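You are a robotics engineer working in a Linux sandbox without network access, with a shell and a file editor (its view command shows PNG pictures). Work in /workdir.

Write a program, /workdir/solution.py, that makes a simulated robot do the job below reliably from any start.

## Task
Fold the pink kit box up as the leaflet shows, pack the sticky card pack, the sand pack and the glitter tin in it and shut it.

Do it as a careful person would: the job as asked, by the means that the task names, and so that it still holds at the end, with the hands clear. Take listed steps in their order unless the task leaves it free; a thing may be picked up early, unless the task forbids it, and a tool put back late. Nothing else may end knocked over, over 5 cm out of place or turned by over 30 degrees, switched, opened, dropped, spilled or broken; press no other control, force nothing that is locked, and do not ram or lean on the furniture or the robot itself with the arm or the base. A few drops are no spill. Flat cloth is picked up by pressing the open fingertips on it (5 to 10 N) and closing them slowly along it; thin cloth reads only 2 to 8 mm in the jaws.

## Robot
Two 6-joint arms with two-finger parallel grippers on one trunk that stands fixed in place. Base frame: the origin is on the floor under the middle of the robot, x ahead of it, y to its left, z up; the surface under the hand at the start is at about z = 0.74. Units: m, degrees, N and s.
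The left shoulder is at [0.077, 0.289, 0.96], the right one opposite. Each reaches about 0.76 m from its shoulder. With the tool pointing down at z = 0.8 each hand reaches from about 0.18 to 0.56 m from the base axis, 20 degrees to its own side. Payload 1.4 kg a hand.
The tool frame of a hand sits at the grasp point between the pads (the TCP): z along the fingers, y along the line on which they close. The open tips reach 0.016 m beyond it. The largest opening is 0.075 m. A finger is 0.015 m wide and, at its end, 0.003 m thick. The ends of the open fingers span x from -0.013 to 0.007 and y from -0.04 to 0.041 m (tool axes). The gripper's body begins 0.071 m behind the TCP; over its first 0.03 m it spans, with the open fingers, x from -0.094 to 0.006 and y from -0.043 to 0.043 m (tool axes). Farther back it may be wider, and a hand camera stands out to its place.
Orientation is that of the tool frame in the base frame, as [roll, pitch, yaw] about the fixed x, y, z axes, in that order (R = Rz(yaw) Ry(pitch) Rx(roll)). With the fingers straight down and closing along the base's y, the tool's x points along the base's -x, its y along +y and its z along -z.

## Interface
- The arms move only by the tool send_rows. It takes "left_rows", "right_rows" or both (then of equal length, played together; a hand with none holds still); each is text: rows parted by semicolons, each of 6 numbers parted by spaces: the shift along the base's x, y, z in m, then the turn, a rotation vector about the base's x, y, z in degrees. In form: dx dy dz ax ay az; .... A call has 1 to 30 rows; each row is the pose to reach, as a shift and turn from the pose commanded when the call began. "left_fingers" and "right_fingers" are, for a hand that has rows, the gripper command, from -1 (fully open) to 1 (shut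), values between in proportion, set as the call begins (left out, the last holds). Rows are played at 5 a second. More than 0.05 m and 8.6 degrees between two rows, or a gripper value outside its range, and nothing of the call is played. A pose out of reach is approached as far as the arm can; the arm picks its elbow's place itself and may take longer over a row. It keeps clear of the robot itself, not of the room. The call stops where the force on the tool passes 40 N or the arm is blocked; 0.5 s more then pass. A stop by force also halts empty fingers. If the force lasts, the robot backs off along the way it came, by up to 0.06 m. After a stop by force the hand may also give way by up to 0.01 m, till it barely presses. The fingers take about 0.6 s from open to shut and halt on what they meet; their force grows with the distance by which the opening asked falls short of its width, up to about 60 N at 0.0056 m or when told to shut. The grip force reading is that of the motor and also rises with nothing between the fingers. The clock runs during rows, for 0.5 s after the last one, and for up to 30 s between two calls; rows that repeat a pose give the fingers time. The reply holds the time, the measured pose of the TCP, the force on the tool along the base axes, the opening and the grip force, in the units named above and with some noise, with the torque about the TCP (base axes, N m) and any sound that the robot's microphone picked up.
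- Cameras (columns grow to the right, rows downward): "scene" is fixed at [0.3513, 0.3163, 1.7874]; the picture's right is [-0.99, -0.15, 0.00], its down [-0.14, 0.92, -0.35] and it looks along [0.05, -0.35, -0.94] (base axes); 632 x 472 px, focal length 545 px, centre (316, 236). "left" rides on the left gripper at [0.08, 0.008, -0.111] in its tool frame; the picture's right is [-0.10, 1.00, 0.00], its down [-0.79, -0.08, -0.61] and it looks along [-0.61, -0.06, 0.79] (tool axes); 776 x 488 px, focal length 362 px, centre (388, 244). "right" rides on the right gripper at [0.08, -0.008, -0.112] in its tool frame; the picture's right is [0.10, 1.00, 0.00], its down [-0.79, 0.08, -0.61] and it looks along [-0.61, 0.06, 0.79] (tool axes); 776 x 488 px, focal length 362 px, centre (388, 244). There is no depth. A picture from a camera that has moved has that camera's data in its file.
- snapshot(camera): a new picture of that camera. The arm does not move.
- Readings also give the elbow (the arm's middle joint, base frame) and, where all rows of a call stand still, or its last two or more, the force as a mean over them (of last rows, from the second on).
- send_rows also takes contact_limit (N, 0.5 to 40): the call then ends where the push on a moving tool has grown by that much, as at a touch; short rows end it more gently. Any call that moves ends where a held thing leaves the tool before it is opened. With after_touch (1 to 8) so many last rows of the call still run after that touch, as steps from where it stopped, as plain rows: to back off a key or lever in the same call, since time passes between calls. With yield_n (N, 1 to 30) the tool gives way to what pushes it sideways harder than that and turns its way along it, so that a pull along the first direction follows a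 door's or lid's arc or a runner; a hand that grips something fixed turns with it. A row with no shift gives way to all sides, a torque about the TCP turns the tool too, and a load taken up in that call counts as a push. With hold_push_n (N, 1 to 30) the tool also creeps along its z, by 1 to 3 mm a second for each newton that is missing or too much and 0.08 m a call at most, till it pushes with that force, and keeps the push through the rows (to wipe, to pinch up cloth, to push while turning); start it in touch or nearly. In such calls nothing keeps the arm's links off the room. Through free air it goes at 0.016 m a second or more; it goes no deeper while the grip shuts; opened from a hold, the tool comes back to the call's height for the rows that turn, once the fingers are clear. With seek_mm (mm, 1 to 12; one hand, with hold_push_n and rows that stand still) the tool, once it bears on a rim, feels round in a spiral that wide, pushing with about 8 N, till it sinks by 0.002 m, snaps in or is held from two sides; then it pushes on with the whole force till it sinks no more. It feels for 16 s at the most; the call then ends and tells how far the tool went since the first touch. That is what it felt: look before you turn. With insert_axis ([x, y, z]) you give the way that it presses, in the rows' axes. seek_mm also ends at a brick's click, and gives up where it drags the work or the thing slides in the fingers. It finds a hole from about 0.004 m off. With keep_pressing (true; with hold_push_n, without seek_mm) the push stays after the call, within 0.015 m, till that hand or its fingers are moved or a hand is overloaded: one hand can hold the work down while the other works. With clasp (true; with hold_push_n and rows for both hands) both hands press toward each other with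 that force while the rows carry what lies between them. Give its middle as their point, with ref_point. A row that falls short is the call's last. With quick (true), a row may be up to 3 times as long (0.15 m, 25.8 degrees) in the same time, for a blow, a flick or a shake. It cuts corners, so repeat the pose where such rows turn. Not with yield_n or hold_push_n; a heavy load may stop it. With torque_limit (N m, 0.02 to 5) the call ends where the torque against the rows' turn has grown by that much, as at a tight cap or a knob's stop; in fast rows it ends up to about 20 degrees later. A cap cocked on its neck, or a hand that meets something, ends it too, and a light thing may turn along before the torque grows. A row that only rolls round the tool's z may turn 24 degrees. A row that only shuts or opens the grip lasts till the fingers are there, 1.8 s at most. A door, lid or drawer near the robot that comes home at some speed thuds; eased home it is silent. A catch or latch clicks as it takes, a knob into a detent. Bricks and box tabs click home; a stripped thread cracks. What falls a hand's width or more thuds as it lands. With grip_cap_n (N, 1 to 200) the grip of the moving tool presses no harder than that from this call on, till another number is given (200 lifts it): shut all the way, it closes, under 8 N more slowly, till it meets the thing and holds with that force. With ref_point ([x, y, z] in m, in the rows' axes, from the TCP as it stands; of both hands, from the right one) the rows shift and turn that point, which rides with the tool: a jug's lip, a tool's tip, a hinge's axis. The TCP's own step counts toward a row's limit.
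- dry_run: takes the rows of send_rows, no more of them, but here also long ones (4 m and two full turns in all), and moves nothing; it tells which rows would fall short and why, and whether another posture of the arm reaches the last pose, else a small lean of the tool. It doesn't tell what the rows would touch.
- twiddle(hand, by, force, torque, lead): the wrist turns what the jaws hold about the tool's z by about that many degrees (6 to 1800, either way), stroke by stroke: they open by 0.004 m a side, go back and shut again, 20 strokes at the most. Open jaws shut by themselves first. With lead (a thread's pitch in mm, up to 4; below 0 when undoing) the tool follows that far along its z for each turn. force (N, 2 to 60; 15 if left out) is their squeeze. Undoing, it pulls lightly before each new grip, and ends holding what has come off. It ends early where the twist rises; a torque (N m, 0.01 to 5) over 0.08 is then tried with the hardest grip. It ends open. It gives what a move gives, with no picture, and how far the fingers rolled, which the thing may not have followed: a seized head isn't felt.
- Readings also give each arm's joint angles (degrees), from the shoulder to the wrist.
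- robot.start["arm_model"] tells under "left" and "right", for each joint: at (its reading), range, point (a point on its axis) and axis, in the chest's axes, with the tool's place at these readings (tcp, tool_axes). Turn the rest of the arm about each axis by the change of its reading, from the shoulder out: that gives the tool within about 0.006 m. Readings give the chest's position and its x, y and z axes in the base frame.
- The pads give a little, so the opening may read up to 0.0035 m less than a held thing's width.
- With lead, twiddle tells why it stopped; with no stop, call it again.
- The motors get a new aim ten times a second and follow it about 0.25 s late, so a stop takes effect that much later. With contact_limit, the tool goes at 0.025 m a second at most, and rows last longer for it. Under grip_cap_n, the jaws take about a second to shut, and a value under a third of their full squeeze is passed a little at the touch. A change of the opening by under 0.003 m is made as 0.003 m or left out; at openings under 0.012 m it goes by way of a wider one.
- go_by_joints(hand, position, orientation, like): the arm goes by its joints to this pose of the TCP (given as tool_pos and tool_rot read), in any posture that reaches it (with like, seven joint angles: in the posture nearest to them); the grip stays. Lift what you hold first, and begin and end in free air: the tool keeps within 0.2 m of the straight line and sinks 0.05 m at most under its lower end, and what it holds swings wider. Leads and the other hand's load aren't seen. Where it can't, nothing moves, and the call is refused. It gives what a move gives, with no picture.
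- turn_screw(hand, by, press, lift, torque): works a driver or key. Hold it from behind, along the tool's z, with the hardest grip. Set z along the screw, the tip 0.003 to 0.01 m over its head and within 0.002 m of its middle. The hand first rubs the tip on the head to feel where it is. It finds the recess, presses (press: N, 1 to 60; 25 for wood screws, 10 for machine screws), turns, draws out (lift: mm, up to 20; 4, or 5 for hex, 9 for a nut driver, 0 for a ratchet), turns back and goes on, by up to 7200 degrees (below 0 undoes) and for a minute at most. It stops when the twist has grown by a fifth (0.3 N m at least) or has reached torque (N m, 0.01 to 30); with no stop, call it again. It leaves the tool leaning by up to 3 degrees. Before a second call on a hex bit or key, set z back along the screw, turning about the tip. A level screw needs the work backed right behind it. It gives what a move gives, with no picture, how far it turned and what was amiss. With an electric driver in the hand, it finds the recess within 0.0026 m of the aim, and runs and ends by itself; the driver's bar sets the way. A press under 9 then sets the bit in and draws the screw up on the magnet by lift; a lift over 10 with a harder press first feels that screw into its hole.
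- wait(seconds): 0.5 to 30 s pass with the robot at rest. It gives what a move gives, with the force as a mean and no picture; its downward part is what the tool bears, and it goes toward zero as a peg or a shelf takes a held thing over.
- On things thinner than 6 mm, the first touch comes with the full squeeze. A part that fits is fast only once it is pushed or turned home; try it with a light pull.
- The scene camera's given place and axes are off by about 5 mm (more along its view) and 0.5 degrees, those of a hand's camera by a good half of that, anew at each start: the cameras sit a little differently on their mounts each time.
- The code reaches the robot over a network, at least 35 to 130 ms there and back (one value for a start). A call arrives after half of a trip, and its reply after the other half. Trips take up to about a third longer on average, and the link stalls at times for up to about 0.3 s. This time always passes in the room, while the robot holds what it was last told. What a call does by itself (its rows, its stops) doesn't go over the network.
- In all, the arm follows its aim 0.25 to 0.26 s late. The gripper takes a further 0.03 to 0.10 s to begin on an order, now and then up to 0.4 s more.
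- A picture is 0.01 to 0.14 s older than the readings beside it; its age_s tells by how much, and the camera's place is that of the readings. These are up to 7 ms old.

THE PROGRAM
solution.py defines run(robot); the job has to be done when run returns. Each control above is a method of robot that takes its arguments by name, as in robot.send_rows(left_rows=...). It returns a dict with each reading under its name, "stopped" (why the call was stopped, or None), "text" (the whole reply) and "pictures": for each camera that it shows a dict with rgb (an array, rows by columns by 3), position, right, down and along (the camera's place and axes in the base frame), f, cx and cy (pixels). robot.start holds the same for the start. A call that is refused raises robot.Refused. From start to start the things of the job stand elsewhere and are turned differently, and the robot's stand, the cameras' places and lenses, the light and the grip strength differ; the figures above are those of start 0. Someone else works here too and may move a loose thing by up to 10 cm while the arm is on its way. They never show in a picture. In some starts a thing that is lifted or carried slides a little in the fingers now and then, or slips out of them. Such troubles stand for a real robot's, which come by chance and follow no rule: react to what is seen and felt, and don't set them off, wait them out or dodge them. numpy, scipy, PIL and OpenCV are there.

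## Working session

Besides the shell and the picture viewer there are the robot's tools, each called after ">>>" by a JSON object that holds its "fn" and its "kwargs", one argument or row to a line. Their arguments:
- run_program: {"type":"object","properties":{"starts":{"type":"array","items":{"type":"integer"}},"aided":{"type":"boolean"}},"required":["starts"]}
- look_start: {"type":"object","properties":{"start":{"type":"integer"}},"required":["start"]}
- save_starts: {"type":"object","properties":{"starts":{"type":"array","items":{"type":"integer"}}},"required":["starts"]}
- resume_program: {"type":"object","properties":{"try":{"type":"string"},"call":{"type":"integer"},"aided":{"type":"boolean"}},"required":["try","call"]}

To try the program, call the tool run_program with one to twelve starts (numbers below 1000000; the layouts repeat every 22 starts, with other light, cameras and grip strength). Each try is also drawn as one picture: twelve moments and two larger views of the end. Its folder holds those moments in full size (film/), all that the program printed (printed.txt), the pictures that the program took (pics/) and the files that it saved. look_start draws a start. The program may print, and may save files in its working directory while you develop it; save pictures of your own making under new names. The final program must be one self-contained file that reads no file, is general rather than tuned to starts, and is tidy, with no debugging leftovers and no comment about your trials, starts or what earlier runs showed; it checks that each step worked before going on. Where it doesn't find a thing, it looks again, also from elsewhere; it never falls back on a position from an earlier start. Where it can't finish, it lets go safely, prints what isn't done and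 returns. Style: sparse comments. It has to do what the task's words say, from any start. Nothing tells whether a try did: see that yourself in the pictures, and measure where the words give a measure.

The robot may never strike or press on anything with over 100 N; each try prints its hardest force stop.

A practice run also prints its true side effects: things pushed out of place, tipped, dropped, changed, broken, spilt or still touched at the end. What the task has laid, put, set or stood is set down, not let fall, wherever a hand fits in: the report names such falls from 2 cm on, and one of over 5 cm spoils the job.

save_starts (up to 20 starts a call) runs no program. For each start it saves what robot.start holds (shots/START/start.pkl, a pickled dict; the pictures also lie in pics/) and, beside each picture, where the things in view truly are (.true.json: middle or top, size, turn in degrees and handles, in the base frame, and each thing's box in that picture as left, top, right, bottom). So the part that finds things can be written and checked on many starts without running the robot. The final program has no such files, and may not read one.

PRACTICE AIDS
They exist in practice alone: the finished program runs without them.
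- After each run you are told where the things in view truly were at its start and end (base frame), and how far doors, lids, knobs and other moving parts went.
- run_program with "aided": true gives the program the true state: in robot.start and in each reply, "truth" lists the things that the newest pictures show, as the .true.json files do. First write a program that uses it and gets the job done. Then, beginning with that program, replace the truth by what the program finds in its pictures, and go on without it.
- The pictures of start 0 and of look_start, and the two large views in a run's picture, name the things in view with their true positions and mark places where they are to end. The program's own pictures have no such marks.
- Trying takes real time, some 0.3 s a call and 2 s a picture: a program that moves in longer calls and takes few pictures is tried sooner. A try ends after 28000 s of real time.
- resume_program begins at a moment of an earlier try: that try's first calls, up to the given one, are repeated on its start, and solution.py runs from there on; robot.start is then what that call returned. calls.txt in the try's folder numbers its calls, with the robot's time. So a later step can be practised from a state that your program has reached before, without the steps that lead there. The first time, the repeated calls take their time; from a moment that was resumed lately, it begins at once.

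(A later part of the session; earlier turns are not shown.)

```bash
cd /workdir && cat src/a_arm.py
```

```text
"""Folds the kit box, packs it and shuts it."""
import re
from collections import Counter, namedtuple
from contextlib import suppress
from functools import cache
from heapq import heappop, heappush
from itertools import count, groupby, permutations, product, takewhile

import cv2
import numpy as np
from scipy.spatial.distance import cdist
from scipy.spatial.transform import Rotation

TABLE = 0.74
STAND, FAR = 0.172, 0.69
X, Y, UP = np.eye(3)
ZERO = np.zeros(3)
DOWN = np.diag([-1., 1, -1])
TIP = np.array([.0015, 0, .014])
SIDE = {'left': 1, 'right': -1}
LIMITS = np.array([[-148, 173], [-88, 118], [16, 175], [-88, 88], [2, 178], [-118, 118.]])
STIFFNESS = np.array([4.4, 7.1, 4.4, .39, .33, .18])
FRICTION = np.array([.08, .24, .14, .45, .55, .62])
FLEX = np.array([.01, .028, .01, .44, .43, .1])
FLANGE = np.array([[0, 0, 1.], [0, 1, 0], [-1, 0, 0]])
# An arm's errors: joint offsets, base shift, base tilt, link lengths, sag, camera shift, camera turn.
ERROR_MEAN = np.r_[0, .65, -.1, 0, 0, 0, 0, 0, -3.3, 0, -1, -1.7, -1.4, -.5, 0, .28, .05, .44, .43, 0, np.zeros(6)]
ERROR_SD = np.r_[1, .5, .5, 2, 2, 2.5, 10, 6, 3, .15, .2, .8, .8, .6, .01, .1, .1, .15, .15, .05, [1.9] * 3, [.25] * 3]


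class Failed(Exception):
    pass


class Slipped(Failed):
    pass


def sin(a):
    return np.sin(np.radians(a))


def cos(a):
    return np.cos(np.radians(a))


def atan2(y, x):
    return np.degrees(np.arctan2(y, x))


def wrap(a):
    return (a + 180) % 360 - 180


def norm(v):
    return np.sqrt(np.sum(np.square(v), -1))


def unit(v):
    return np.asarray(v, float) / (norm(v)[..., None] + 1e-12)


def dot(a, b):
    return np.sum(a * b, -1)


def turn(v):
    return cv2.Rodrigues(np.radians(np.asarray(v, float)))[0]


def turn_of(R):
    return np.degrees(Rotation.from_matrix(R).as_rotvec())


def rot_x(a):
    return turn([a, 0, 0])


def rot_y(a):
    return turn([0, a, 0])


def rot_z(a):
    return turn([0, 0, a])


def frame(z, x):
    """Tool axes with the fingers along z and the camera's side towards x."""
    z = unit(z)
    x = unit(x - np.dot(x, z) * z)
    return np.array([x, np.cross(z, x), z]).T


def pad(sign, gap):
    """The tip of one finger, in the tool's axes."""
    return TIP + Y * np.sign(sign) * gap / 2000


def arm_base(hand):
    return np.array([.06, .3 * SIDE[hand], .96])


def chain(hand, q, link=ZERO):
    """The joints' points and axes, and the tool's pose."""
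    s, base = SIDE[hand], arm_base(hand)
    R0 = rot_z(-s * q[0])
    shoulder = base + R0[:, 0] * .02
    R1 = R0 @ rot_y(q[1])
    elbow = shoulder + R1[:, 2] * (.264 + link[0])
    R2 = R1 @ rot_y(q[2] - 90)
    fore = elbow + R2 @ [.245 + link[1], 0, .06 + .24 * link[1]]
    R3 = R2 @ rot_y(q[3])
    wrist = fore + R3[:, 0] * (.074 + link[2])
    R4 = R3 @ rot_z(s * (q[4] - 90))
    R5 = R4 @ rot_x(-s * q[5])
    points = np.array([base, shoulder, elbow, fore, wrist, wrist])
    axes = np.array([-s * UP, R0[:, 1], R0[:, 1], R0[:, 1], s * R3[:, 2], -s * R4[:, 0]])
    return points, axes, wrist + R5 @ [.1663, 0, -.044], R5 @ FLANGE


def inverse(hand, p, R):
    s = SIDE[hand]
    w = p - .1663 * R[:, 2] - .044 * R[:, 0] - arm_base(hand)
    yaw = atan2(w[1], w[0])
    z = rot_z(-yaw) @ R[:, 2]
    pitch, swing = atan2(-z[2], z[0]), atan2(z[1], np.hypot(z[0], z[2]))
    M = (rot_z(yaw) @ rot_y(pitch) @ rot_z(swing)).T @ R @ FLANGE.T
    r, u = np.hypot(w[0], w[1]) - .02 - .074 * cos(pitch), w[2] + .074 * sin(pitch)
    upper, fore = .264, np.hypot(.245, .06)
    c = (r * r + u * u - upper ** 2 - fore ** 2) / (2 * upper * fore)
    if abs(c) > 1:
        return None
    bend = np.degrees(np.arccos(c))
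    shoulder = atan2(r, u) - atan2(fore * sin(bend), upper + fore * c)
    elbow = bend + atan2(.06, .245)
    return np.array([-s * yaw, shoulder, elbow, pitch - shoulder - elbow + 90, 90 + s * swing,
                     -s * atan2(M[2, 1], M[1, 1])])


def within_limits(q):
    return q is not None and np.all(q > LIMITS[:, 0]) and np.all(q < LIMITS[:, 1])


def levers(hand, q, point):
    """The joints' torques for each newton at a point of the tool."""
    points, axes, p, R = chain(hand, q)
    return np.cross(axes, p + R @ point - points)


def gravity(hand, q):
    P, A, p, R = chain(hand, q)
    masses = [(1.47, (P[1] + P[2]) / 2), (.98, (P[2] + P[3]) / 2),
              (.47, P[3] + (P[4] - P[3]) * .676 + SIDE[hand] * A[4] * .03),
              (.4, P[4] + R[:, 2] * .01), (.7, p - R @ [.035, 0, .09])]
    torque = np.zeros(6)
    for j, (mass, centre) in enumerate(masses, 2):
        d = centre - P[:j]
        torque[:j] -= 9.81 * mass * (A[:j, 0] * d[:, 1] - A[:j, 1] * d[:, 0])
    return torque / [1, 10, 5, 1, 1, 1]


def true_pose(hand, q, error):
    p, R = chain(hand, q + error[:6] + error[14:20] * gravity(hand, q), error[11:14] / 1000)[2:]
    tilt = turn([error[9], error[10], 0])
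    return arm_base(hand) + tilt @ (p - arm_base(hand)) + error[6:9] / 1000, tilt @ R


def camera_mount(hand, error):
    s = SIDE[hand]
    axes = frame([-.6088, -.0596 * s, .791], np.array([-.0974 * s, .9952, 0]))
    return np.array([.0803, .0078 * s, -.1119]) + error[20:23] / 1000, turn(error[23:26]) @ axes


def camera_pose(hand, q, error):
    (p, R), (at, axes) = true_pose(hand, q, error), camera_mount(hand, error)
    return p + R @ at, R @ axes


def hand_balls():
    """Balls that fill a hand: x, y, z, radius, and the finger that each moves with."""
    balls = []
    for z, r in ((12.5, 3.5), (6, 3.5), (-1, 4), (-9, 4.5), (-19, 6), (-32, 8), (-46, 11), (-60, 12)):
        edge = np.interp(z, [-71, -55, 9, 15], [-80, -60, -13, -5])
        for x in np.linspace(edge + r, 7 - r, 2 + int((7 - edge - 2 * r) / (1.7 * r))):
            balls += [(x, s * (r - 2 * (r < 5)), z, r, s) for s in (1, -1)]
    balls += [(x, y, -86, 18, 0) for x in np.linspace(-79, -9, 4) for y in np.linspace(-30, 30, 4)]
    balls += [(-44, 0, z, 35, 0) for z in (-115, -150, -190)]
    balls += [(20, 0, -128, 10, 0), (38, 0, -128, 10, 0), (56, 0, -126, 10, 0), (86, 0, -119, 28, 0)]
    return np.array(balls) / [1000, 1000, 1000, 1000, 1]


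HAND = hand_balls()
FINGERS = int(np.sum(HAND[:, 4] != 0))
RADII = np.r_[HAND[:, 3], [.036] * 3, [.046] * 12]


def body(hand, q, p, R, gap):
    """The middles of the balls that fill the hand and the arm."""
    joints, axes = chain(hand, q)[:2]
    t = np.linspace(0, 1, 6)[:, None]
    wrist = joints[4] + np.outer([0, 0, .74], joints[3] - joints[4]) + np.outer([0, .07, .03], axes[4] * SIDE[hand])
    return np.vstack([p + (HAND[:, :3] + np.outer(HAND[:, 4], Y) * gap / 2000) @ R.T, wrist,
                      joints[3] + (joints[2] - joints[3]) * t, joints[2] + (joints[1] - joints[2]) * t])


def apart(one, other):
    return np.min(cdist(one, other) - RADII[:, None] - RADII)


def between(shapes, others):
    return min(map(apart, shapes, others))


def room(points, far):
    """How far the hand and the forearm keep from the robot's stand, its trunk and the leaflet's end of the table."""
    x, y, z = points[:-6].T
    stand = np.maximum(x - STAND, z - .92)
    trunk = np.maximum(x - .14, abs(y) - .16)
    return np.min(np.min([stand, trunk, far - x + .6 * (z - TABLE)], 0) - RADII[:-6])


class Aim:
    """A pose for a point of the tool, and the force and torque that it is to exert there."""

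    def __init__(self, p, R, force=ZERO, point=TIP, torque=ZERO):
        self.p, self.R, self.point = np.array(p, float), R, np.array(point, float)
        self.force, self.torque = np.array(force, float), np.array(torque, float)

    def tcp(self):
        return self.p - self.R @ self.point

    def moved(self, shift=ZERO, force=ZERO):
        return Aim(self.p + shift, self.R, force, self.point)

    def lifted(self, mm):
        return self.moved(UP * mm / 1000)

    def back(self, mm):
        return self.moved(-self.R[:, 2] * mm / 1000)

    def pressing(self, newtons):
        return self.moved(force=-UP * newtons)

    def towards(self, end, rows):
        p, v = self.tcp() + self.R @ end.point, turn_of(end.R @ self.R.T)
        return [Aim(p + (end.p - p) * t, turn(v * t) @ self.R, self.force + (end.force - self.force) * t, end.point,
                    self.torque + (end.torque - self.torque) * t) for t in np.arange(1, rows + 1) / rows]


class Arm:
    """Works in true poses, and leads the soft joints by their friction and their load."""

    def __init__(self, link, hand):
        self.link, self.hand = link, hand
        self.error = ERROR_MEAN.copy()
        self.command, self.adrift = self.reading(), False
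        self.forget()

    def forget(self):
        self.wanted, self.lead = self.joints(), np.zeros(6)
        self.aim = Aim(*true_pose(self.hand, self.wanted, self.error), point=ZERO)

    def reading(self):
        last = self.link.last
        return (np.array(last[self.hand + '_tool_pos'], float),
                Rotation.from_euler('xyz', last[self.hand + '_tool_rot'], degrees=True).as_matrix())

    def joints(self):
        coarse = np.delete(self.link.last[self.hand + '_joint angles'], 2)
        fine = inverse(self.hand, *self.reading())
        return fine if fine is not None and abs(fine - coarse).max() < 1 else coarse

    def gap(self):
        return self.link.last[self.hand + '_finger_gap'] * 1000

    def force(self):
        """The force that the tool exerts, from how far the joints trail their command."""
        q, commanded = self.joints(), inverse(self.hand, *self.command)
        if commanded is None:
            return ZERO
        A = levers(self.hand, q, self.aim.point) / (STIFFNESS * FRICTION)[:, None]
        return np.linalg.lstsq(A, (commanded - q - self.lead) / FRICTION, rcond=None)[0]

    def flexed(self, touching=False):
        q = self.joints()
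        if touching or norm(self.aim.force) > 1:
            return q - FLEX * (levers(self.hand, q, self.aim.point) @ self.force())
        return q

    def where(self):
        p, R = true_pose(self.hand, self.flexed(True), self.error)
        return p + R @ self.aim.point

    def take_aim(self, aim):
        """Goes on from this aim, where the tool already is."""
        self.aim, self.wanted = aim, self.solve(aim)

    def body(self, q=None, gap=None):
        q = self.flexed() if q is None else q
        return body(self.hand, q, *true_pose(self.hand, q, self.error), self.gap() if gap is None else gap)

    def joints_for(self, aim, rounds=3):
        p, R = aim.tcp(), aim.R
        for _ in range(rounds):
            q = inverse(self.hand, p, R)
            if q is None:
                return None
            at, axes = true_pose(self.hand, q, self.error)
            p, R = p + aim.tcp() - at, aim.R @ axes.T @ R
        return inverse(self.hand, p, R)

    def solve(self, aim):
        q = self.joints_for(aim, 2)
        if not within_limits(q):
            self.forget()
            raise Failed('a pose is out of the %s hand\'s reach' % self.hand)
        return q

    def posed(self, aim, gap=30):
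        q = self.joints_for(aim, 1)
        return (None, None) if q is None else (q, body(self.hand, q, aim.tcp(), aim.R, gap))

    def ease(self, aims, gap=30, beside=None, least=-5):
        """How well the poses keep from the joints' limits, the room and the other arm; under 0 they fail."""
        worst = 99
        for aim in aims:
            q, points = self.posed(aim, gap)
            if q is None:
                return -99
            worst = min(worst, np.min(q - LIMITS[:, 0]) - 2, np.min(LIMITS[:, 1] - q) - 2, (q[2] - 14) ** 2 / 70 - 3,
                        500 * room(points, self.link.far), 1000 * np.min((points[:, 2] - RADII)[FINGERS:] - TABLE),
                        99 if beside is None else 500 * apart(points, beside) - 5)
            if worst < least:
                break
        return worst

    def led(self, q, aim):
        """The joint angles to command for the aim's force."""
        torque = levers(self.hand, q, aim.point) @ aim.force + chain(self.hand, q)[1] @ aim.torque
        return q + torque * (1 / STIFFNESS + FLEX)

    def loaded(self, q, aim):
        return chain(self.hand, self.led(q, aim) + self.lead)[2:]

    def shapes(self, aim, gap):
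        """The arm's balls as they truly stand, and as the robot reckons them when it keeps its arms apart."""
        q, points = self.posed(aim, gap)
        return points, body(self.hand, self.led(q, aim), *chain(self.hand, self.led(q, aim))[2:], gap)

    def rows_to(self, end, step):
        start = self.aim
        rows = max(norm(end.p - start.tcp() - start.R @ end.point) / step, norm(end.tcp() - start.tcp()) / .04,
                   norm(turn_of(end.R @ start.R.T)) / 6.5, abs(self.solve(end) - self.wanted).max() / 7,
                   norm(end.force - start.force) / 5)
        return max(1, int(np.ceil(rows - 1e-3)))

    def plan(self, end, rows):
        poses = []
        for self.aim in self.aim.towards(end, rows):
            q = self.solve(self.aim)
            self.lead = np.clip(self.lead + 2 * (q - self.wanted), -FRICTION, FRICTION)
            self.wanted = q
            poses.append(self.loaded(q, self.aim))
        return poses

    def move(self, *aims, step=.04, grip=None, **options):
        poses = [pose for aim in aims for pose in self.plan(aim, self.rows_to(aim, step))]
        self.link.play({self: poses}, {self: grip}, **options)

    def settle(self):
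        bias = np.zeros(6)
        for _ in range(2):
            miss = self.wanted - self.joints()
            if norm(np.radians(miss) @ levers(self.hand, self.wanted, self.aim.point)) < .0007:
                break
            off = abs(miss) > .3 * FRICTION
            same = off & (self.lead * miss > .9 * FRICTION * abs(miss))
            bias += np.clip(miss, -FRICTION, FRICTION) * same
            self.lead = np.where(off, FRICTION * np.sign(miss), self.lead)
            self.link.play({self: [self.loaded(self.wanted + bias, self.aim)]})

    def grip(self, gap, **options):
        self.link.play({self: [self.command] * 3}, {self: gap}, **options)

    def follow(self, route, aim, grip=None, **options):
        poses = []
        for q in route:
            start, self.wanted = self.wanted, q
            self.lead = np.clip(2 * (q - start), -FRICTION, FRICTION)
            reach = norm(chain(self.hand, q)[2] - chain(self.hand, start)[2])
            rows = int(max(abs(q - start).max() / 6.5, reach / .04)) + 1
            poses += poses[-1:] + [chain(self.hand, start + (q - start) * t + self.lead)[2:]
                                   for t in np.arange(1, rows + 1) / rows]
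        self.aim = aim
        self.link.play({self: poses}, {self: grip}, **options)


class Link:
    """Sends commanded poses to the robot as rows."""

    def __init__(self, robot):
        self.robot, self.last, self.sounds, self.far = robot, robot.start, '', FAR
        self.arms = [Arm(self, hand) for hand in SIDE]

    def wait(self, seconds):
        self.heard(self.robot.wait(seconds=seconds))

    def heard(self, reply):
        self.last = reply
        self.sounds += str(reply.get('heard') or '')

    def play(self, paths, grips=None, holding=False, **options):
        """Unless the hand is to be holding something, it goes on where a thing leaves the fingers."""
        paths = {arm: self.divided([arm.command] + path) for arm, path in paths.items()}
        while any(paths.values()):
            number = min(30, max(map(len, paths.values())))
            call, ends = dict(options), {}
            for arm, path in paths.items():
                part = (path + (path[-1:] or [arm.command]) * number)[:number]
                p0, R0 = arm.command
                call[arm.hand + '_rows'] = '; '.join(
                    '%.5f %.5f %.5f %.3f %.3f %.3f' % (*(p - p0), *turn_of(R @ R0.T)) for p, R in part)
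                if (grips or {}).get(arm) is not None:
                    call[arm.hand + '_fingers'] = float(np.clip(1 - grips[arm] / 37.5, -1, 1))
                ends[arm] = part[-1]
            reply = self.robot.send_rows(**call)
            for arm in ends:
                arm.command = ends[arm]
            self.heard(reply)
            stopped = self.last['stopped'] or ''
            if not stopped and 'short by' not in self.last['text']:
                paths = {arm: path[number:] for arm, path in paths.items()}
                continue
            # A stop makes the measured pose the commanded one, for both hands.
            row = re.search(r'row (\d+)', stopped)
            if 'left the tool' in stopped and row and not holding:
                paths = {arm: self.divided([arm.reading()] + (paths.get(arm, [])[int(row.group(1)):] or [arm.command]))
                         for arm in self.arms}
                for arm in self.arms:
                    arm.command = arm.reading()
                continue
            for arm in self.arms if stopped else paths:
                arm.command = arm.reading()
                arm.adrift = True
                if not stopped:
                    self.anchor(arm)
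                arm.forget()
            raise (Slipped if 'left the tool' in stopped else Failed)(stopped or 'the arm fell short of a pose')

    def anchor(self, arm):
        """Makes the commanded pose known again."""
        p, R = arm.reading()
        with suppress(self.robot.Refused):
            self.heard(self.robot.go_by_joints(
                hand=arm.hand, position=list(p + UP * .01), orientation=list(self.last[arm.hand + '_tool_rot']),
                like=list(self.last[arm.hand + '_joint angles'])))
            arm.command, arm.adrift = (p + UP * .01, R), False

    @staticmethod
    def divided(poses):
        out = []
        for (p0, R0), (p1, R1) in zip(poses, poses[1:]):
            v = turn_of(R1 @ R0.T)
            rows = int(max(norm(p1 - p0) / .048, norm(v) / 8.3)) + 1
            out += [(p0 + (p1 - p0) * k / rows, turn(v * k / rows) @ R0) for k in range(1, rows + 1)]
        return out

    def together(self, arms, stages, step=.04):
        """Moves the arms in step; each stage has an aim for each."""
        paths = {arm: [] for arm in arms}
        for aims in stages:
            rows = max(arm.rows_to(aim, step) for arm, aim in zip(arms, aims))
            for arm, aim in zip(arms, aims):
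                paths[arm] += arm.plan(aim, rows)
        self.play(paths)
```

```bash
cd /workdir && cat src/c_eye.py src/e_sight.py
```

```text
PINK = .112
# The items: length, width, height, the height of their coloured side, and their print as colour patches.
SAND, CARDS, TIN = 'sand pack', 'sticky card pack', 'glitter tin'
ITEMS = {
    SAND: ((88, 40, 18), 18, (-.17, .3), [(0, 0, 88, 40, (0, .03))] + [
        (x, -7, 11.5, 20, tint) for x, tint in zip(np.linspace(-34, 34, 6), (
            (.36, -.06), (.05, -.3), (-.3, -.1), (-.12, .27), (.14, .08), (.2, -.2)))]),
    CARDS: ((76, 52, 16), 16, (0, -.22), [(0, 0, 76, 52, (0, -.22))]),
    TIN: ((37, 37, 19), 5, (-.33, -.17), [(0, 0, 37, 37, (-.33, -.17))])}


class View:
    """A picture with its camera's pose, balanced on the table's colour, and with the robot masked out."""

    def __init__(self, picture, position, axes, robot, radii, balance=None):
        self.f, self.middle = picture['f'], np.array([picture['cx'], picture['cy']]) - .5
        self.position, self.axes = self.given = position, axes
        rgb = cv2.GaussianBlur(np.asarray(picture['rgb'], 'f4'), (0, 0), .6) + 6
        self.light = rgb.sum(-1)
        self.free = np.ones(self.light.shape, 'f4')
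        for at, depth, r in zip(*self.project(robot), radii):
            if depth > r and norm(at) < 5000:
                stretch = np.hypot(1, min(norm(at - self.middle) / self.f, 1.3))
                cv2.circle(self.free, tuple(int(v) for v in at), int(self.f * (r + .002) * stretch / depth + 3), 0, -1)
        self.balance = self.table_colour(rgb) if balance is None else balance
        rgb = rgb / self.balance.astype('f4')
        rgb /= rgb.sum(-1, keepdims=True) + .12
        self.pink = rgb @ np.array([1, -1.6, .6], 'f4') / PINK
        self.tint = rgb @ np.array([[1, -.5], [-1, -.5], [0, 1]], 'f4')

    def table_colour(self, rgb):
        spots = self.project(np.array(list(product(np.linspace(.27, .68, 60), np.linspace(-.4, .4, 90), [TABLE]))))[0]
        colours = self.read(rgb, spots[None])[0][self.read(self.free, spots[None])[0] > .99]
        if len(colours) < 50:
            return np.array([170., 160, 145])
        pink = colours @ [1, -1.6, .6] / colours.sum(1)
        return np.median(colours[pink <= np.percentile(pink, 10) + .04], 0)

    def project(self, points):
        q = (points - self.position) @ self.axes
        return q[..., :2] / np.maximum(q[..., 2:], 1e-3) * self.f + self.middle, q[..., 2]

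    def rays(self, pixels):
        return np.c_[(pixels - self.middle) / self.f, np.ones(len(pixels))] @ self.axes.T

    @staticmethod
    def read(image, pixels):
        return cv2.remap(image, pixels.clip(-9, 9999).astype('f4'), None, cv2.INTER_LINEAR)

    def from_above(self, image, centre, half, pitch, z):
        """The image as it lies on a level plane, with rows along y and columns along x."""
        x, y = np.meshgrid(*[centre[k] + np.arange(-int(half[k] / pitch), int(half[k] / pitch) + 1) * pitch for k in (0, 1)])
        pixels = self.project(np.dstack([x, y, np.full(x.shape, z)]))[0]
        free = self.read(self.free, pixels)
        return self.read(image, pixels) * (free if image.ndim == 2 else free[..., None]), np.dstack([x, y])

    def shadow(self, points, z):
        """Where points are seen on a level plane."""
        return (self.position + (points - self.position) * ((z - self.position[2]) / np.minimum(
            points[:, 2] - self.position[2], -.02))[:, None])[:, :2]


def paint(canvas, points, value):
    corners = np.round((points + canvas.shape[0] // 2) * 16).astype('i4')
    cv2.fillConvexPoly(canvas, cv2.convexHull(corners), value, shift=4)


def best_match(image, grid, templates, method):
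    """The best score, place and key among the templates."""
    found = []
    for key, template in templates:
        h = template.shape[0] // 2
        scores = cv2.matchTemplate(cv2.copyMakeBorder(image, h, h, h, h, cv2.BORDER_CONSTANT), template, method)
        k = np.unravel_index(np.argmax(scores), scores.shape)
        found.append((scores[k], grid[k], key))
    return max(found, key=lambda match: match[0])


def search_box(view, box, reach, yaws):
    """Finds the box's pose by its pink shape."""
    pitch = .003
    image, grid = view.from_above(np.clip(2.5 * view.pink - 1, -1, 1), box.centre, (reach + .3, reach + .3), pitch, TABLE)

    def template(yaw):
        canvas = np.zeros((241, 241), 'f4')
        for outline in Box.lying(*box.centre[:2], yaw, box.angles).outlines():
            paint(canvas, (view.shadow(outline, TABLE) - box.centre[:2]) / pitch, 1)
        return canvas
    _, at, yaw = best_match(image, grid, [(yaw, template(yaw)) for yaw in yaws], cv2.TM_CCORR)
    return Box.lying(*at, yaw, box.angles)


def footprint(name, x, y, yaw):
    length, width, _ = ITEMS[name][0]
    return patch_outline(name, 0, 0, length, width) @ rot_z(yaw).T / 1000 + [x, y, TABLE]


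def patch_outline(name, x, y, length, width):
    if name == TIN:
        return np.array([(cos(a), sin(a), 0) for a in range(0, 360, 15)]) * length / 2
    return np.array([(x + a * length / 2, y + b * width / 2, 0) for a, b in ((1, 1), (-1, 1), (-1, -1), (1, -1))])


def search_item(view, name, centre, reach, floor=TABLE):
    """Finds an item by its colours; gives x, y and yaw, or None."""
    (length, width, height), skirt, side_tint, patches = ITEMS[name]
    z = floor + height / 1000
    tint = view.tint * (view.pink < .5)[..., None] if floor > TABLE and name != SAND else view.tint
    yaws = [0] if name == TIN else np.arange(0, 360 if name == SAND else 180, 10)

    def template(yaw, pitch):
        canvas = np.zeros((2 * int((np.hypot(length, width) / 2000 + .015) / pitch * 1.0) + 1,) * 2 + (2,), 'f4')
        fine = cv2.resize(canvas, None, fx=3, fy=3)
        top = footprint(name, *centre, yaw) + UP * (z - TABLE)
        paint(fine, (view.shadow(np.vstack([top, top - UP * skirt / 1000]), z) - centre) / pitch * 3, side_tint)
        for *patch, colour in patches:
            paint(fine, (patch_outline(name, *patch) @ rot_z(yaw).T)[:, :2] / 1000 / pitch * 3, colour)
        return cv2.resize(fine, canvas.shape[:2], interpolation=cv2.INTER_AREA)
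    for pitch in (.002, .001, .0006):
        image, grid = view.from_above(tint, centre, np.add(reach, (.06, .06)), pitch, z)
        templates = {yaw: template(yaw, pitch) for yaw in yaws}
        _, centre, yaw = best_match(image, grid, templates.items(), cv2.TM_CCORR)
        reach, yaws = .008, [0] if name == TIN else yaw + np.linspace(-1, 1, 9) * pitch * 4000
    model = templates[yaw]
    half = (model.shape[0] // 2 + .5) * pitch
    inside = norm(model) > .01
    seen, model = view.from_above(tint, centre, (half, half), pitch, z)[0][inside], model[inside]
    strength, likeness = np.sum(seen * model) / np.sum(model ** 2), np.sum(unit(seen.ravel()) * unit(model.ravel()))
    return (*centre, yaw) if strength > .33 and likeness > .72 else None


class Rims:
    """The rims of the panels that a view should show, where pink ends or a cut edge crosses it."""

    def __init__(self, box, view, chosen=slice(None)):
        p, R = box.places()
        panel, cut = RIM_PANEL[chosen], RIM_CUT[chosen]
        point = p[panel] + (R[panel] @ RIM_POINT[chosen, :, None])[..., 0]
        out, up = (R[panel] @ RIM_OUT[chosen, :, None])[..., 0], R[panel][..., 2]
        pixel, depth = view.project(point)
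        along, outwards, upwards = (view.project(point + v * .0012)[0] - pixel for v in (np.cross(up, out), out, up))
        normal = unit(along)[:, ::-1] * [1, -1]
        normal *= np.where(dot(outwards, normal) < 0, -1, 1)[:, None]
        half = abs(dot(upwards, normal))
        band = cut & (dot(view.position - point, out) > 0)
        inner = np.where(band, -half, half)
        probes = np.vstack([pixel + normal * s[:, None] for s in (inner.clip(max=0) - 2, half + 2.5, 0 * half)])
        before, beyond, through = np.split(box.hit(view.position, view.rays(probes)), 3, 1)
        before, beyond = np.isfinite(before).any(0), np.isfinite(beyond).any(0)
        through[panel, np.arange(len(panel))] = np.inf
        use = (depth > .04) & (through.min(0) > depth - .002) & (view.read(view.free, pixel[None])[0] > .99)
        use &= (before != beyond) | (before & band & (half > .45))
        use &= norm(along) > .3 * view.f * .0012 / depth.clip(.01)
        thin = before & beyond & (half < 1.2)
        self.view = view
        self.panel, self.point, self.pixel, self.normal = panel[use], point[use], pixel[use], normal[use]
        self.drops, self.rises = before[use, None], beyond[use, None]
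        self.inner, self.outer = np.where(thin, -1.2, inner)[use, None], np.where(thin, 1.2, half)[use, None]
        slope = np.c_[self.normal, -dot(self.normal, self.pixel - view.middle) / view.f]
        self.slope = slope @ view.axes.T * view.f / depth[use, None]

    def response(self, shifts):
        """How much each rim's pattern is seen at each shift across it."""
        if not len(self.pixel):
            return np.zeros((0, len(shifts)))

        def at(image, offset):
            return self.view.read(image, self.pixel[:, None] + self.normal[:, None] * (offset + shifts)[..., None])
        pink, free = self.view.pink, self.view.free
        drop = (at(pink, self.inner - 1.2) - at(pink, self.inner + 1.2)).clip(0, 1)
        rise = (at(pink, self.outer + 1.2) - at(pink, self.outer - 1.2)).clip(0, 1)
        both = np.sqrt(drop * rise) * 1.3
        seen = at(free, self.inner - 1.2) * at(free, self.outer + 1.2) > .99
        return np.where(self.drops & self.rises, both, np.where(self.drops, drop, rise)) * seen

    def offsets(self, reach):
        shifts = np.arange(-np.ceil(reach.max(initial=3)) - 2, reach.max(initial=3) + 2.1, .5)
        response = self.response(shifts)
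        k = np.argmax(response * np.exp(-.5 * (shifts / reach[:, None]) ** 4), 1)
        peak = response[np.arange(len(k)), k]
        weight = (response - .6 * peak[:, None]).clip(0) * (abs(shifts - shifts[k, None]) < 2.3)
        return weight @ shifts / (weight.sum(1) + 1e-9), (peak > .2) & (abs(shifts[k]) < reach * 1.3)

    def matched(self, within=1.5):
        return self.response(np.arange(-within, within + .1, .75)).max(1, initial=0) > .2

    def rates(self, box):
        """Pixels for each mm and degree of the box, of its creases and of the camera."""
        def turning(centre):
            return np.cross(self.point - centre, self.slope) * np.pi / 180
        p, R = box.places()
        creases = [turning(p[k] + R[k] @ crease / 1000) @ R[k] @ np.cross(way, UP)
                   for k, (_, crease, way, _) in enumerate(PANELS.values()) if k]
        return (np.c_[self.slope / 1000, turning(box.centre), np.transpose(creases) * MOVES[self.panel]],
                -np.c_[self.slope / 1000, turning(self.view.position)])


def fit_box(guess, views, box_sd, view_sd, rounds=8):
    """Fits the box and the cameras to the rims in the views; gives the box, the changes and their information."""
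    sd = np.concatenate([box_sd] + list(view_sd))
    for view in views:
        view.position, view.axes = view.given
    x, box, size = np.zeros(len(sd)), guess, len(box_sd)
    for k in range(rounds):
        rows, misses, weights = [], [], []
        for n, view in enumerate(views):
            rims = Rims(box, view)
            J = np.zeros((len(rims.pixel), len(sd)))
            J[:, :size], J[:, size + 6 * n:size + 6 * n + 6] = rims.rates(box)
            reach = np.maximum(np.minimum(2.2 * norm(J * sd), 45) * .62 ** k, 2.5)
            offset, found = rims.offsets(reach)
            rows, misses, weights = rows + [J[found]], misses + [offset[found]], weights + [reach[found]]
        J, miss, scale = np.vstack(rows), np.concatenate(misses), np.maximum(np.concatenate(weights) / 5, .7)
        step = np.zeros(len(sd))
        for loose in (4, 2, 1, 1):
            weight = 1 / (1 + ((miss - J @ step) / scale / loose) ** 2) / (2 * scale) ** 2
            information = J.T @ (J * weight[:, None])
            step = np.linalg.solve(information + np.diag(sd ** -2), J.T @ (weight * miss) - x / sd ** 2)
        x += step
        box = Box(guess.centre + x[:3] / 1000, turn(x[3:6]) @ guess.R,
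                  {name: guess.angles[name] + change for name, change in zip(CREASES, x[6:size])})
        for view, change in zip(views, x[size:].reshape(-1, 6)):
            view.position, view.axes = view.given[0] + change[:3] / 1000, turn(change[3:]) @ view.given[1]
    return box, x, information


def agreement(box, views):
    """For each panel, how many of its rim points the views should show, and how many they do."""
    shown, matched = np.zeros((2, len(PANELS)))
    for view in views:
        rims = Rims(box, view)
        shown += np.bincount(rims.panel, minlength=len(PANELS))
        matched += np.bincount(rims.panel, rims.matched(), len(PANELS))
    return shown, matched


def search_crease(box, views, crease, angles):
    chosen = MOVES[RIM_PANEL, CREASES.index(crease)]

    def score(angle):
        return sum(np.sum(Rims(box.bent({crease: angle}), view, chosen).matched(2.25) - .45) for view in views)
    return box.bent({crease: max(angles, key=score)})


def finger_tips(views, expected):
    """The pixels of the open fingers' tips, which stay dark in all the views."""
    light = np.max([view.light for view in views], 0)
    tips = []
    for u, v in np.round(expected).astype(int):
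        patch = cv2.resize(light[v - 30:v + 45, u - 35:u + 35], None, fx=4, fy=4, interpolation=cv2.INTER_CUBIC)
        dark = patch < (np.percentile(patch, 4) + np.percentile(patch[:140], 40)) / 2
        _, labels, stats, _ = cv2.connectedComponentsWithStats(dark.astype('u1'))
        rows, columns = np.nonzero(labels == 1 + np.argmax(stats[1:, 4]))
        end = rows < rows.min() + 24
        tips.append((np.array([columns[end].mean(), rows[end].mean()]) - 1.5) / 4 + [u - 35, v - 30])
    return np.array(tips)


FIXED = np.full(6 + len(CREASES), .001)


def share(box, views):
    shown, matched = agreement(box, views)
    return matched.sum() / max(shown.sum(), 25)


def merit(box, views):
    shown, matched = agreement(box, views)
    return np.sum(matched - .6 * shown)


def doubtful(box, views, creases, least):
    """Whether the views bear out less than this part of what hangs on the creases."""
    panels = MOVES[:, [CREASES.index(crease) for crease in creases]].any(1)
    shown, matched = [each[panels].sum() for each in agreement(box, views)]
    return shown >= 8 and matched < least * shown


class Sight:
    """Takes the pictures, and learns from views of the flat blank how the arms and the cameras truly stand."""

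    def __init__(self, link, arms):
        self.link, self.arms, self.balance = link, arms, {}
        scene = link.robot.start['pictures']['scene']
        self.scene = np.array(scene['position']), np.transpose([scene[axis] for axis in ('right', 'down', 'along')])
        # Both arms' errors, the scene camera's shift and turn, and the blank's pose.
        self.state = np.r_[ERROR_MEAN, ERROR_MEAN, np.zeros(9)]
        self.spread = np.diag(np.r_[ERROR_SD, ERROR_SD, 4, 4, 7, .4, .4, .4, 1, 1, 1] ** 2)

    def error(self, arm, state):
        return state[26 * self.arms.index(arm):][:26]

    def camera(self, arm, q, state):
        if arm is None:
            return self.scene[0] + state[52:55] / 1000, turn(state[55:58]) @ self.scene[1]
        return camera_pose(arm.hand, q, self.error(arm, state))

    def blank(self, state):
        return Box.lying(*state[58:60] / 1000, state[60])

    def view(self, arm=None):
        name, q = (arm.hand, arm.flexed()) if arm else ('scene', None)
        view = View(self.link.robot.snapshot(camera=name)['pictures'][name], *self.camera(arm, q, self.state),
                    np.vstack([each.body() for each in self.arms]), np.tile(RADII, 2), self.balance.get(name))
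        self.balance[name], view.arm, view.q = view.balance, arm, q
        return view

    def slopes(self, residual, state):
        miss = residual(state)
        return miss, np.transpose([(miss - residual(state + step)) * 100 for step in np.eye(len(state)) / 100])

    def update(self, residual, noise):
        state = self.state
        for _ in range(3):
            miss, J = self.slopes(residual, state)
            miss = miss + J @ (state - self.state)
            weight = np.linalg.inv(J @ self.spread @ J.T + noise)
            gain = self.spread @ J.T @ weight
            state = self.state + gain @ miss
        if miss @ weight @ miss > 60:
            return False
        self.state, self.spread = state, self.spread - gain @ J @ self.spread
        for arm in self.arms:
            arm.error = self.error(arm, state)
            arm.aim = Aim(*true_pose(arm.hand, arm.wanted, arm.error), point=ZERO)
        return True

    def place_blank(self, box):
        self.state[58:] = *box.centre[:2] * 1000, box.yaw()
        self.spread[58:], self.spread[:, 58:] = 0, 0
        self.spread[58:, 58:] = np.diag([900, 900, 50])

    def learn(self, view):
        """Learns from where a view shows the blank; tells whether it did show it about there."""
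        blank = self.blank(self.state)

        def residual(state):
            now, (position, axes) = self.blank(state), self.camera(view.arm, view.q, state)
            return np.r_[(now.at(blank.local(view.position)) - position) * 1000,
                         turn_of(now.R @ blank.R.T @ view.axes @ axes.T)]
        view.position, view.axes = view.given = self.camera(view.arm, view.q, self.state)
        J = self.slopes(residual, self.state)[1]
        sd = np.sqrt(np.diag(J @ self.spread @ J.T)).clip(max=[12] * 3 + [3] * 3) + np.repeat([4, .8], 3)
        if view.arm and sd[3:].max() > 2.2:
            seen = search_box(view, blank, .06, blank.yaw() + np.arange(-12, 13, 3))
            view.given = blank.at(seen.local(view.position)), blank.R @ seen.R.T @ view.axes
        information = fit_box(blank, [view], FIXED, [sd], 10)[2][-6:, -6:]
        noise = np.linalg.inv(information + np.diag((3 * sd) ** -2)) + np.diag(np.repeat([.4, .1], 3) ** 2)
        return share(blank, [view]) > .6 and self.update(residual, noise)

    def learn_mount(self, arm, views):
        """Learns from the open fingers' tips how the camera sits on the hand."""
        def tips(state):
            at, axes = camera_mount(arm.hand, self.error(arm, state))
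            points = (np.array([[.0048, -.0399, .0149], [.0048, .0399, .0149]]) - at) @ axes
            return points[:, :2] / points[:, 2:] * views[0].f + views[0].middle
        seen = finger_tips(views, tips(self.state))
        self.update(lambda state: (seen - tips(state)).ravel(), np.eye(4) * .7)

    @staticmethod
    def find(guess, views, otherwise, fast, moved):
        """The box as the views show it, or None. Creases that aren't fast may stand in one of the other ways."""
        def fit(box, changed, moved):
            sd = [.01 if crease in fast else 10 if crease in changed else
                  4 if crease == 'back wall' and box.angles[crease] > 10 else 1.5 for crease in CREASES]
            shakes = [np.repeat([1.5, .06] if view.arm is None else [.7, .12] if view is views[0] else [2, .4], 3)
                      for view in views]
            return fit_box(box, views, np.r_[moved, moved, .3, .4, .4, moved / 2, sd], shakes)[0]

        def better(*boxes):
            return max(boxes, key=lambda each: merit(each, views))
        changed = set().union(*otherwise)
        box = fit(guess, changed, moved)
        if share(box, views) < .6 and not all(view.arm for view in views):
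            for view in views:
                view.position, view.axes = view.given
            found = [fit(search_box(view, guess, .16, guess.yaw() + np.arange(-60, 61, 5)), changed, 6) for view in views]
            box = fit(better(box, *found), changed, 2)
        for angles in otherwise:
            if doubtful(box, views, angles, .8):
                box = better(box, fit(box.bent(angles), angles, 2))
        for crease in CREASES:
            least = .85 if crease in changed else .45 * (box.angles[crease] < 60)
            if crease not in fast and doubtful(box, views, [crease], least):
                other = fit(search_crease(box, views, crease, range(-15, 131, 3)), (), 2)
                box = other if merit(other, views) > merit(box, views) + 3 else box
        return box.level() if share(box, views) > .55 else None
```

```bash
cd /workdir && cat src/h_pack.py; cat vis.py; python3 vis.py 090_start40 229
```

```text
# Where the items wait, well clear of the table's edges, and their places in the box: x and y in mm, and their turn.
WAITING = list(product((.375, .43, .485, .54, .595), (.385, -.455)))
SLOTS = {SAND: (40, 6, 90), CARDS: (-25, -16, 0), TIN: (-26, 38, 0)}


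def holding(place, spin, lean, tilt=0):
    """The fingers round an item that lies at x, y, its yaw and its floor."""
    x, y, yaw, floor = place
    return Aim([x, y, floor + .0045 + .003 * abs(sin(lean)) + .028 * abs(sin(tilt))],
               rot_z(yaw + spin) @ rot_x(tilt) @ rot_y(lean) @ frame(-UP, X))


def item_balls(name, place):
    """Balls of the item's height that fill it."""
    length, width, height = ITEMS[name][0]
    reach = np.subtract([length, width], height) / (2.8 if name == TIN else 2)
    points = np.array(list(product(np.linspace(-1, 1, 6) * reach[0], np.linspace(-1, 1, 4) * reach[1], [height / 2])))
    return points @ rot_z(place[2]).T / 1000 + [*place[:2], place[3]]


class Job(Folder):
    """Moves the items, and takes the steps in their order."""

    def spot(self, name, view, centre, reach):
        """Looks for an item on the table and in the box."""
        for floor in (TABLE, TABLE + CARD / 1000):
            found = search_item(view, name, np.array(centre), reach, floor)
            if found:
                inside = np.all(abs(self.box.local(np.r_[found[:2], floor])[:2]) < (76, 69))
                self.items[name] = (*found, TABLE + inside * CARD / 1000)
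                self.link.far = max(FAR, *[place[0] + .06 for place in self.items.values()])
                return True
        return False

    def peer(self, at, arms):
        """A hand's picture of a place on the table."""
        target, options = np.r_[at[:2], TABLE], []
        for arm, distance, tilt, azimuth, roll in product(arms, (.24, .3), (0, 15, 30), (0, -60, 60, 180), (0, -50, 50, -100, 100)):
            aim = watching(arm.hand, target, distance, leaning(arm.hand, target, tilt, azimuth, roll))
            ease = arm.ease([aim], 75, self.other(arm).body(), 0)
            if ease > 0:
                room_left = np.min(self.box.distance(arm.posed(aim, 75)[1]) - RADII)
                options.append((min(ease, 12, 400 * room_left) - tilt / 8 - 30 * distance - abs(roll) / 40, arm, aim))
        if not options:
            raise Failed('no hand can look there')
        _, arm, aim = best(options)
        self.go(arm, aim, 75)
        arm.settle()
        return self.sight.view(arm)

    def nearest(self, at):
        return self.left if at[1] > -.05 else self.right

    def locate(self, name):
        """Finds an item, from close by if it was seen before, else from all sides; ends with a close look."""
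        for _ in range(2):
            if name in self.items:
                at = self.items.pop(name)
                if self.spot(name, self.peer(at, [self.nearest(at)]), at[:2], .12) and norm(np.subtract(self.items[name], at)[:2]) < .06:
                    return
            if name not in self.items:
                self.search(name)
        if name not in self.items:
            raise Failed('the %s isn\'t seen' % name)

    def search(self, name):
        for arm in self.arms:
            self.go(arm, self.aside(arm))
        if self.spot(name, self.sight.view(), (.44, 0), (.26, .56)):
            return
        for at in product((.35, .52), (.3, 0, -.3, .48, -.5)):
            with suppress(Failed):
                view = self.peer(at, [self.nearest(at)])
                self.go(view.arm, self.aside(view.arm))
                if self.spot(name, view, at, .16):
                    return

    def clearance(self, name, points, radii):
        """How far these balls keep from the box and the other items."""
        gaps = [np.min(cdist(points, item_balls(other, place)) - radii[:, None]) - .009
                for other, place in self.items.items() if other != name]
        return min(gaps + [np.min(self.box.distance(points) - radii) if self.angle('left side') > 30 else 1])

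    def item_route(self, name, arm, grasp, goal):
        """Places that carry the item to its goal as low as it can go, with their merit."""
        start, found = np.array(self.items[name]), (-np.inf, None)
        vias = [(start + goal)[:2] / 2] + [self.box.at((x, y, 0))[:2] for x, y in product((145, -145), (30, 120))]
        for via, pace in product(vias, (1, .4, 2.5)):
            legs = np.cumsum([0, norm(via - start[:2]), norm(goal[:2] - via)])
            merit, route = -15 * legs[2], []
            for t in np.linspace(0, 1, int(legs[2] / .025 + abs(goal[2] - start[2]) / 20) + 3):
                place = np.array([*(np.interp(t * legs[2], legs, each) for each in zip(start, via, goal)),
                                  start[2] + (goal[2] - start[2]) * t ** pace, TABLE])
                for lift in (.03, .062, .1, .14, .18, None):
                    if lift is None or merit - 100 * lift < found[0]:
                        break
                    aim = holding(place + [0, 0, 0, lift], *grasp)
                    if arm.ease([aim], ITEMS[name][0][1], least=0) > 0 and self.clearance(
                            name, np.vstack([arm.posed(aim, ITEMS[name][0][1])[1], item_balls(name, place + [0, 0, 0, lift])]),
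                            np.r_[RADII, [.009] * 24]) > .009:
                        route.append(place + [0, 0, 0, lift])
                        break
                if not route or norm(route[-1][:3] - place[:3]) > 0:
                    break
            else:
                route = np.array(route)
                route[:, 3] = np.max([np.r_[route[1:, 3], 0], route[:, 3], np.r_[0, route[:-1, 3]]], 0)
                found = best([found, (merit - 100 * (route[:, 3].max() - TABLE), route)])
        return found

    def transfer_plan(self, name, goals):
        """The best hand, grasp and route that take the item to one of the goals."""
        place, width = self.items[name], ITEMS[name][0][1]
        options = []
        for arm, spin, lean, tilt in product(
                self.arms, range(0, 360, 30 if name == TIN else 180), (0, 12, 24, 36, 48, -12), (0, 10, -10)):
            pick = holding(place, spin, lean, tilt)
            ease = min(arm.ease([pick, pick.lifted(35)], width + 18, least=0), 12)
            if ease <= 0:
                continue
            ease = min(ease, 8 + 1000 * self.clearance(name, arm.posed(pick, width + 14)[1], RADII))
            for merit, (x, y, yaw, floor) in goals:
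                for change in np.arange(-270, 271, 30) if yaw is None else (yaw - place[2]) % 180 + np.array([-360, -180, 0, 180]):
                    goal = np.array([x, y, place[2] + change, floor])
                    put = holding(goal, spin, lean)
                    value = merit - abs(lean) / 8 - abs(tilt) / 2 - abs(change) / 50
                    if abs(change) <= 270 and (end := arm.ease([put, put.lifted(60)], width, least=0)) > 0:
                        end = min(end, 8 + 1000 * self.clearance(name, arm.posed(put, width + 7)[1], RADII))
                        options.append((value + min(ease, end), arm, (spin, lean), tilt, goal))
        for _, arm, grasp, tilt, goal in ranked(options)[:12]:
            route = self.item_route(name, arm, grasp, goal)[1]
            if route is not None:
                return arm, grasp, tilt, goal, route
        return None

    def transfer(self, name, arm, grasp, tilt, goal, route):
        width, place = ITEMS[name][0][1], self.items[name]
        self.rest(self.other(arm))
        self.go(arm, holding(route[0], *grasp, tilt).lifted(15), min(75, width + 24))
        arm.settle()
        if self.spot(name, self.sight.view(arm), place[:2], .12):
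            seen = np.array(self.items[name])
            seen[2] = place[2] + (name != TIN) * wrap(2 * (seen[2] - place[2])) / 2
            if norm((seen - place)[:2]) > .02 or abs(seen[2] - place[2]) > 12:
                raise Failed('the %s has been moved' % name)
            place = seen
        elif place[3] == TABLE:
            raise Failed('the %s has gone from its place' % name)
        pick = holding(place, *grasp, tilt)
        arm.move(pick.lifted(26), grip=min(75, width + 18))
        arm.settle()
        arm.move(pick, step=.012)
        arm.grip(0, grip_cap_n=14)
        self.pinch(arm, width - 6, width + 5)
        try:
            arm.move(pick.lifted(15), *[holding(each, *grasp) for each in route], step=.03, holding=True)
        finally:
            self.items[name] = (*arm.where()[:2], goal[2], goal[3])
        put = holding(goal, *grasp)
        arm.settle()
        arm.move(put.lifted(8), step=.015, holding=True)
        arm.settle()
        arm.move(put.lifted(-1), step=.004)
        arm.grip(width + 7, grip_cap_n=200)
        arm.move(put.lifted(60))
        self.items[name] = tuple(goal)

    def in_the_way(self):
        return [name for name in ITEMS if name not in self.items
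                or ZONE[0, 1] - .06 < self.items[name][1] < ZONE[1, 1] + .06]

    def park(self, name):
        here, others = self.items[name][:2], [place[:2] for other, place in self.items.items() if other != name]
        plan = self.transfer_plan(name, [
            (-10 * norm(np.subtract(at, here)) - 25 * at[0], (*at, None, TABLE)) for at in WAITING
            if at[1] * here[1] > -.02 and all(norm(np.subtract(at, each)) > .1 for each in others)])
        if plan is None:
            return self.draw(name)
        self.transfer(name, *plan)

    def draw(self, name):
        """Slides an item that no hand can grip towards the middle of a hand's reach, under a fingertip."""
        x, y, yaw, floor = self.items[name]
        arm, top = self.nearest((x, y)), np.array([x, y, floor + ITEMS[name][0][2] / 1000])
        way = unit([.42 - x, .36 * SIDE[arm.hand] - y, 0])
        ease, axes = self.dragging(arm, [top, top + way * .09], (0, -50, 50, -100, 100))
        if ease < -4 or floor > TABLE:
            raise Failed('no hand can take the %s' % name)
        self.go(arm, Aim(top, axes).lifted(50), 0)
        start = self.land(arm, Aim(top, axes))
        arm.move(start.pressing(6), start.moved(way * .09, 3 * way - 6 * UP), start.moved(way * .09), step=.012)
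        arm.move(arm.aim.lifted(50))
        self.items[name] = (*(top + way * .07)[:2], yaw, floor)

    def clear_table(self):
        name = self.in_the_way()[0]
        self.locate(name)
        if name in self.in_the_way():
            self.park(name)

    def unpacked(self):
        def packed(name):
            corners = self.box.local(footprint(name, *self.items[name][:3]))[:, :2]
            return np.all(corners > (-69, -52)) and np.all(corners < (69, 66))
        return [name for name in SLOTS if name not in self.items or not packed(name)]

    def pack(self):
        name = self.unpacked()[0]
        self.bring(MIDDLE)
        self.locate(name)
        x, y, yaw = SLOTS[name]
        plan = self.transfer_plan(name, [(0, (*self.box.at((x, y, 0))[:2], None if name == TIN else self.box.yaw() + yaw,
                                              TABLE + CARD / 1000))])
        if plan is None:
            return self.park(name)
        self.transfer(name, *plan)
        self.inspect()
        self.locate(name)

    def steps(self):
        """Each step: what it does, what is left of it, and how many tries it has."""
        return [
            ('put the items out of the way', self.clear_table, self.in_the_way, 9),
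            ('fold the sides', self.fold_sides, self.open_sides, 9),
            ('fold the ears', self.fold_ears, self.open_ears, 9),
            ('roll the front wall in', self.fold_front, lambda: not self.front_locked(), 4),
            ('press its tabs home', self.press_tabs, lambda: not self.tabs_home(), 4),
            ('raise the back wall', self.raise_back, lambda: self.angle('back wall') < 20, 3),
            ('fold the wings', self.fold_wings, self.open_wings, 6),
            ('fold the flap', self.fold_flap, lambda: self.angle('lid flap') < 55, 3),
            ('pack the items', self.pack, self.unpacked, 9),
            ('shut the lid', self.shut, lambda: not self.tucked(), 3),
            ('press the lid home', self.press_lid, lambda: not self.pressed or self.lid_gap() > 6, 3)]

    def attempt(self, step):
        try:
            step()
        except (Failed, self.link.robot.Refused):
            self.let_go()
        with suppress(Failed):
            self.inspect()

    def work(self):
        """Gives the steps that aren't done."""
        steps = self.steps()
        for k, (_, step, left, tries) in enumerate(steps):
            for _ in range(tries):
                if left():
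                    self.attempt(step)
            if left():
                return [name for name, *_ in steps[k:]]
        return []


def run(robot):
    job = Job(robot)
    left = [name for name, *_ in job.steps()]
    try:
        job.survey()
        left = job.work()
    except (Failed, robot.Refused) as trouble:
        print('Stopped:', trouble)
        with suppress(robot.Refused):
            job.let_go()
    print('Not done: ' + ', '.join(left) if left else 'The box is folded, packed and shut.')
import sys,pickle,glob,os,re
sys.path.insert(0,'/workdir')
from kit import *
np.set_printoptions(precision=1,suppress=True,linewidth=250)
def short(n): return ''.join(w[0] for w in n.split())
def folder(run): return glob.glob('/workdir/runs/%s*'%run)[0]
def pictures(run):
    R=folder(run);ns=[int(l.split()[0]) for l in open(R+'/calls.txt') if l.strip().endswith('snapshot')]
    fs=sorted([f for f in glob.glob(R+'/pics/*.png') if not os.path.basename(f).startswith('000')],key=lambda f:int(os.path.basename(f).split('_')[0]))
    return dict(zip(ns[::-1],fs[::-1]))
def load(run,n,kind='find'):
    d=pickle.load(open('%s/%s_%d.pkl'%(folder(run),kind,n),'rb'));P=pictures(run);vs=[]
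    for v in d['views']:
        assert v['cam'] in P[v['n']],(v['n'],P[v['n']])
        rgb=cv2.imread(P[v['n']])[...,::-1]
        w=View(dict(v['meta'],rgb=rgb),*v['given'],v['robot'],np.tile(RADII,2),v['balance']);w.arm=None if v['cam']=='scene' else v['cam'];w.rgb=rgb;vs.append(w)
    d['views']=vs;return d
def true_angles(d): return {n:t['now'] for n,t in d['truth'].items() if n in CREASES}
def draw(box,views,out='/workdir/tmp/a.png',scale=1.0,crop=True):
    ims=[]
    for v in views:
        k=2;im=cv2.resize(v.rgb[...,::-1],None,fx=k,fy=k,interpolation=cv2.INTER_CUBIC);im=np.clip(im*1.4,0,255).astype('u1');im[cv2.resize(v.free,None,fx=k,fy=k)<.5]//=2
        r=Rims(box,v)
        for p,m in zip(r.pixel,r.matched()): cv2.circle(im,tuple(int(x) for x in (p+.5)*k),2,(0,255,0) if m else (255,0,0),-1)
        if crop and len(r.pixel):
            a=np.maximum(r.pixel.min(0)*k-50,0).astype(int);b=(r.pixel.max(0)*k+50).astype(int);im=im[a[1]:b[1],a[0]:b[0]]
        ims.append(cv2.resize(im,None,fx=480*scale/im.shape[0],fy=480*scale/im.shape[0],interpolation=cv2.INTER_AREA))
    h=min(i.shape[0] for i in ims);cv2.imwrite(out,np.hstack([i[:h] for i in ims]))
def errs(box,d,tol=4):
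    t=d['truth'].get('pink kit box');T=true_angles(d)
    if box is None: return 'NONE'
    return '%.2f %s %.1f '%(share(box,d['views']),(box.R.T@(box.centre-t['centre']-d['off'])*1000)[:2],wrap(box.yaw()-t['yaw']))+' '.join('%s=%.0f(%.0f)'%(short(n),box.angles[n],a) for n,a in T.items() if abs(box.angles[n]-a)>tol)
def refind(d,otherwise=None):
    for v in d['views']: v.position,v.axes=v.given
    return Sight.find(d['guess'],d['views'],d.get('otherwise',[]) if otherwise is None else otherwise,d.get('fast',set()),d['moved'])
if __name__=='__main__':
    d=load(sys.argv[1],int(sys.argv[2]));b=refind(d);print(errs(b,d));draw(b or d['guess'],d['views'],scale=float(sys.argv[3]) if len(sys.argv)>3 else 1)
0.77 [-1.  -0.6] 0.0 lf=127(-0)
```

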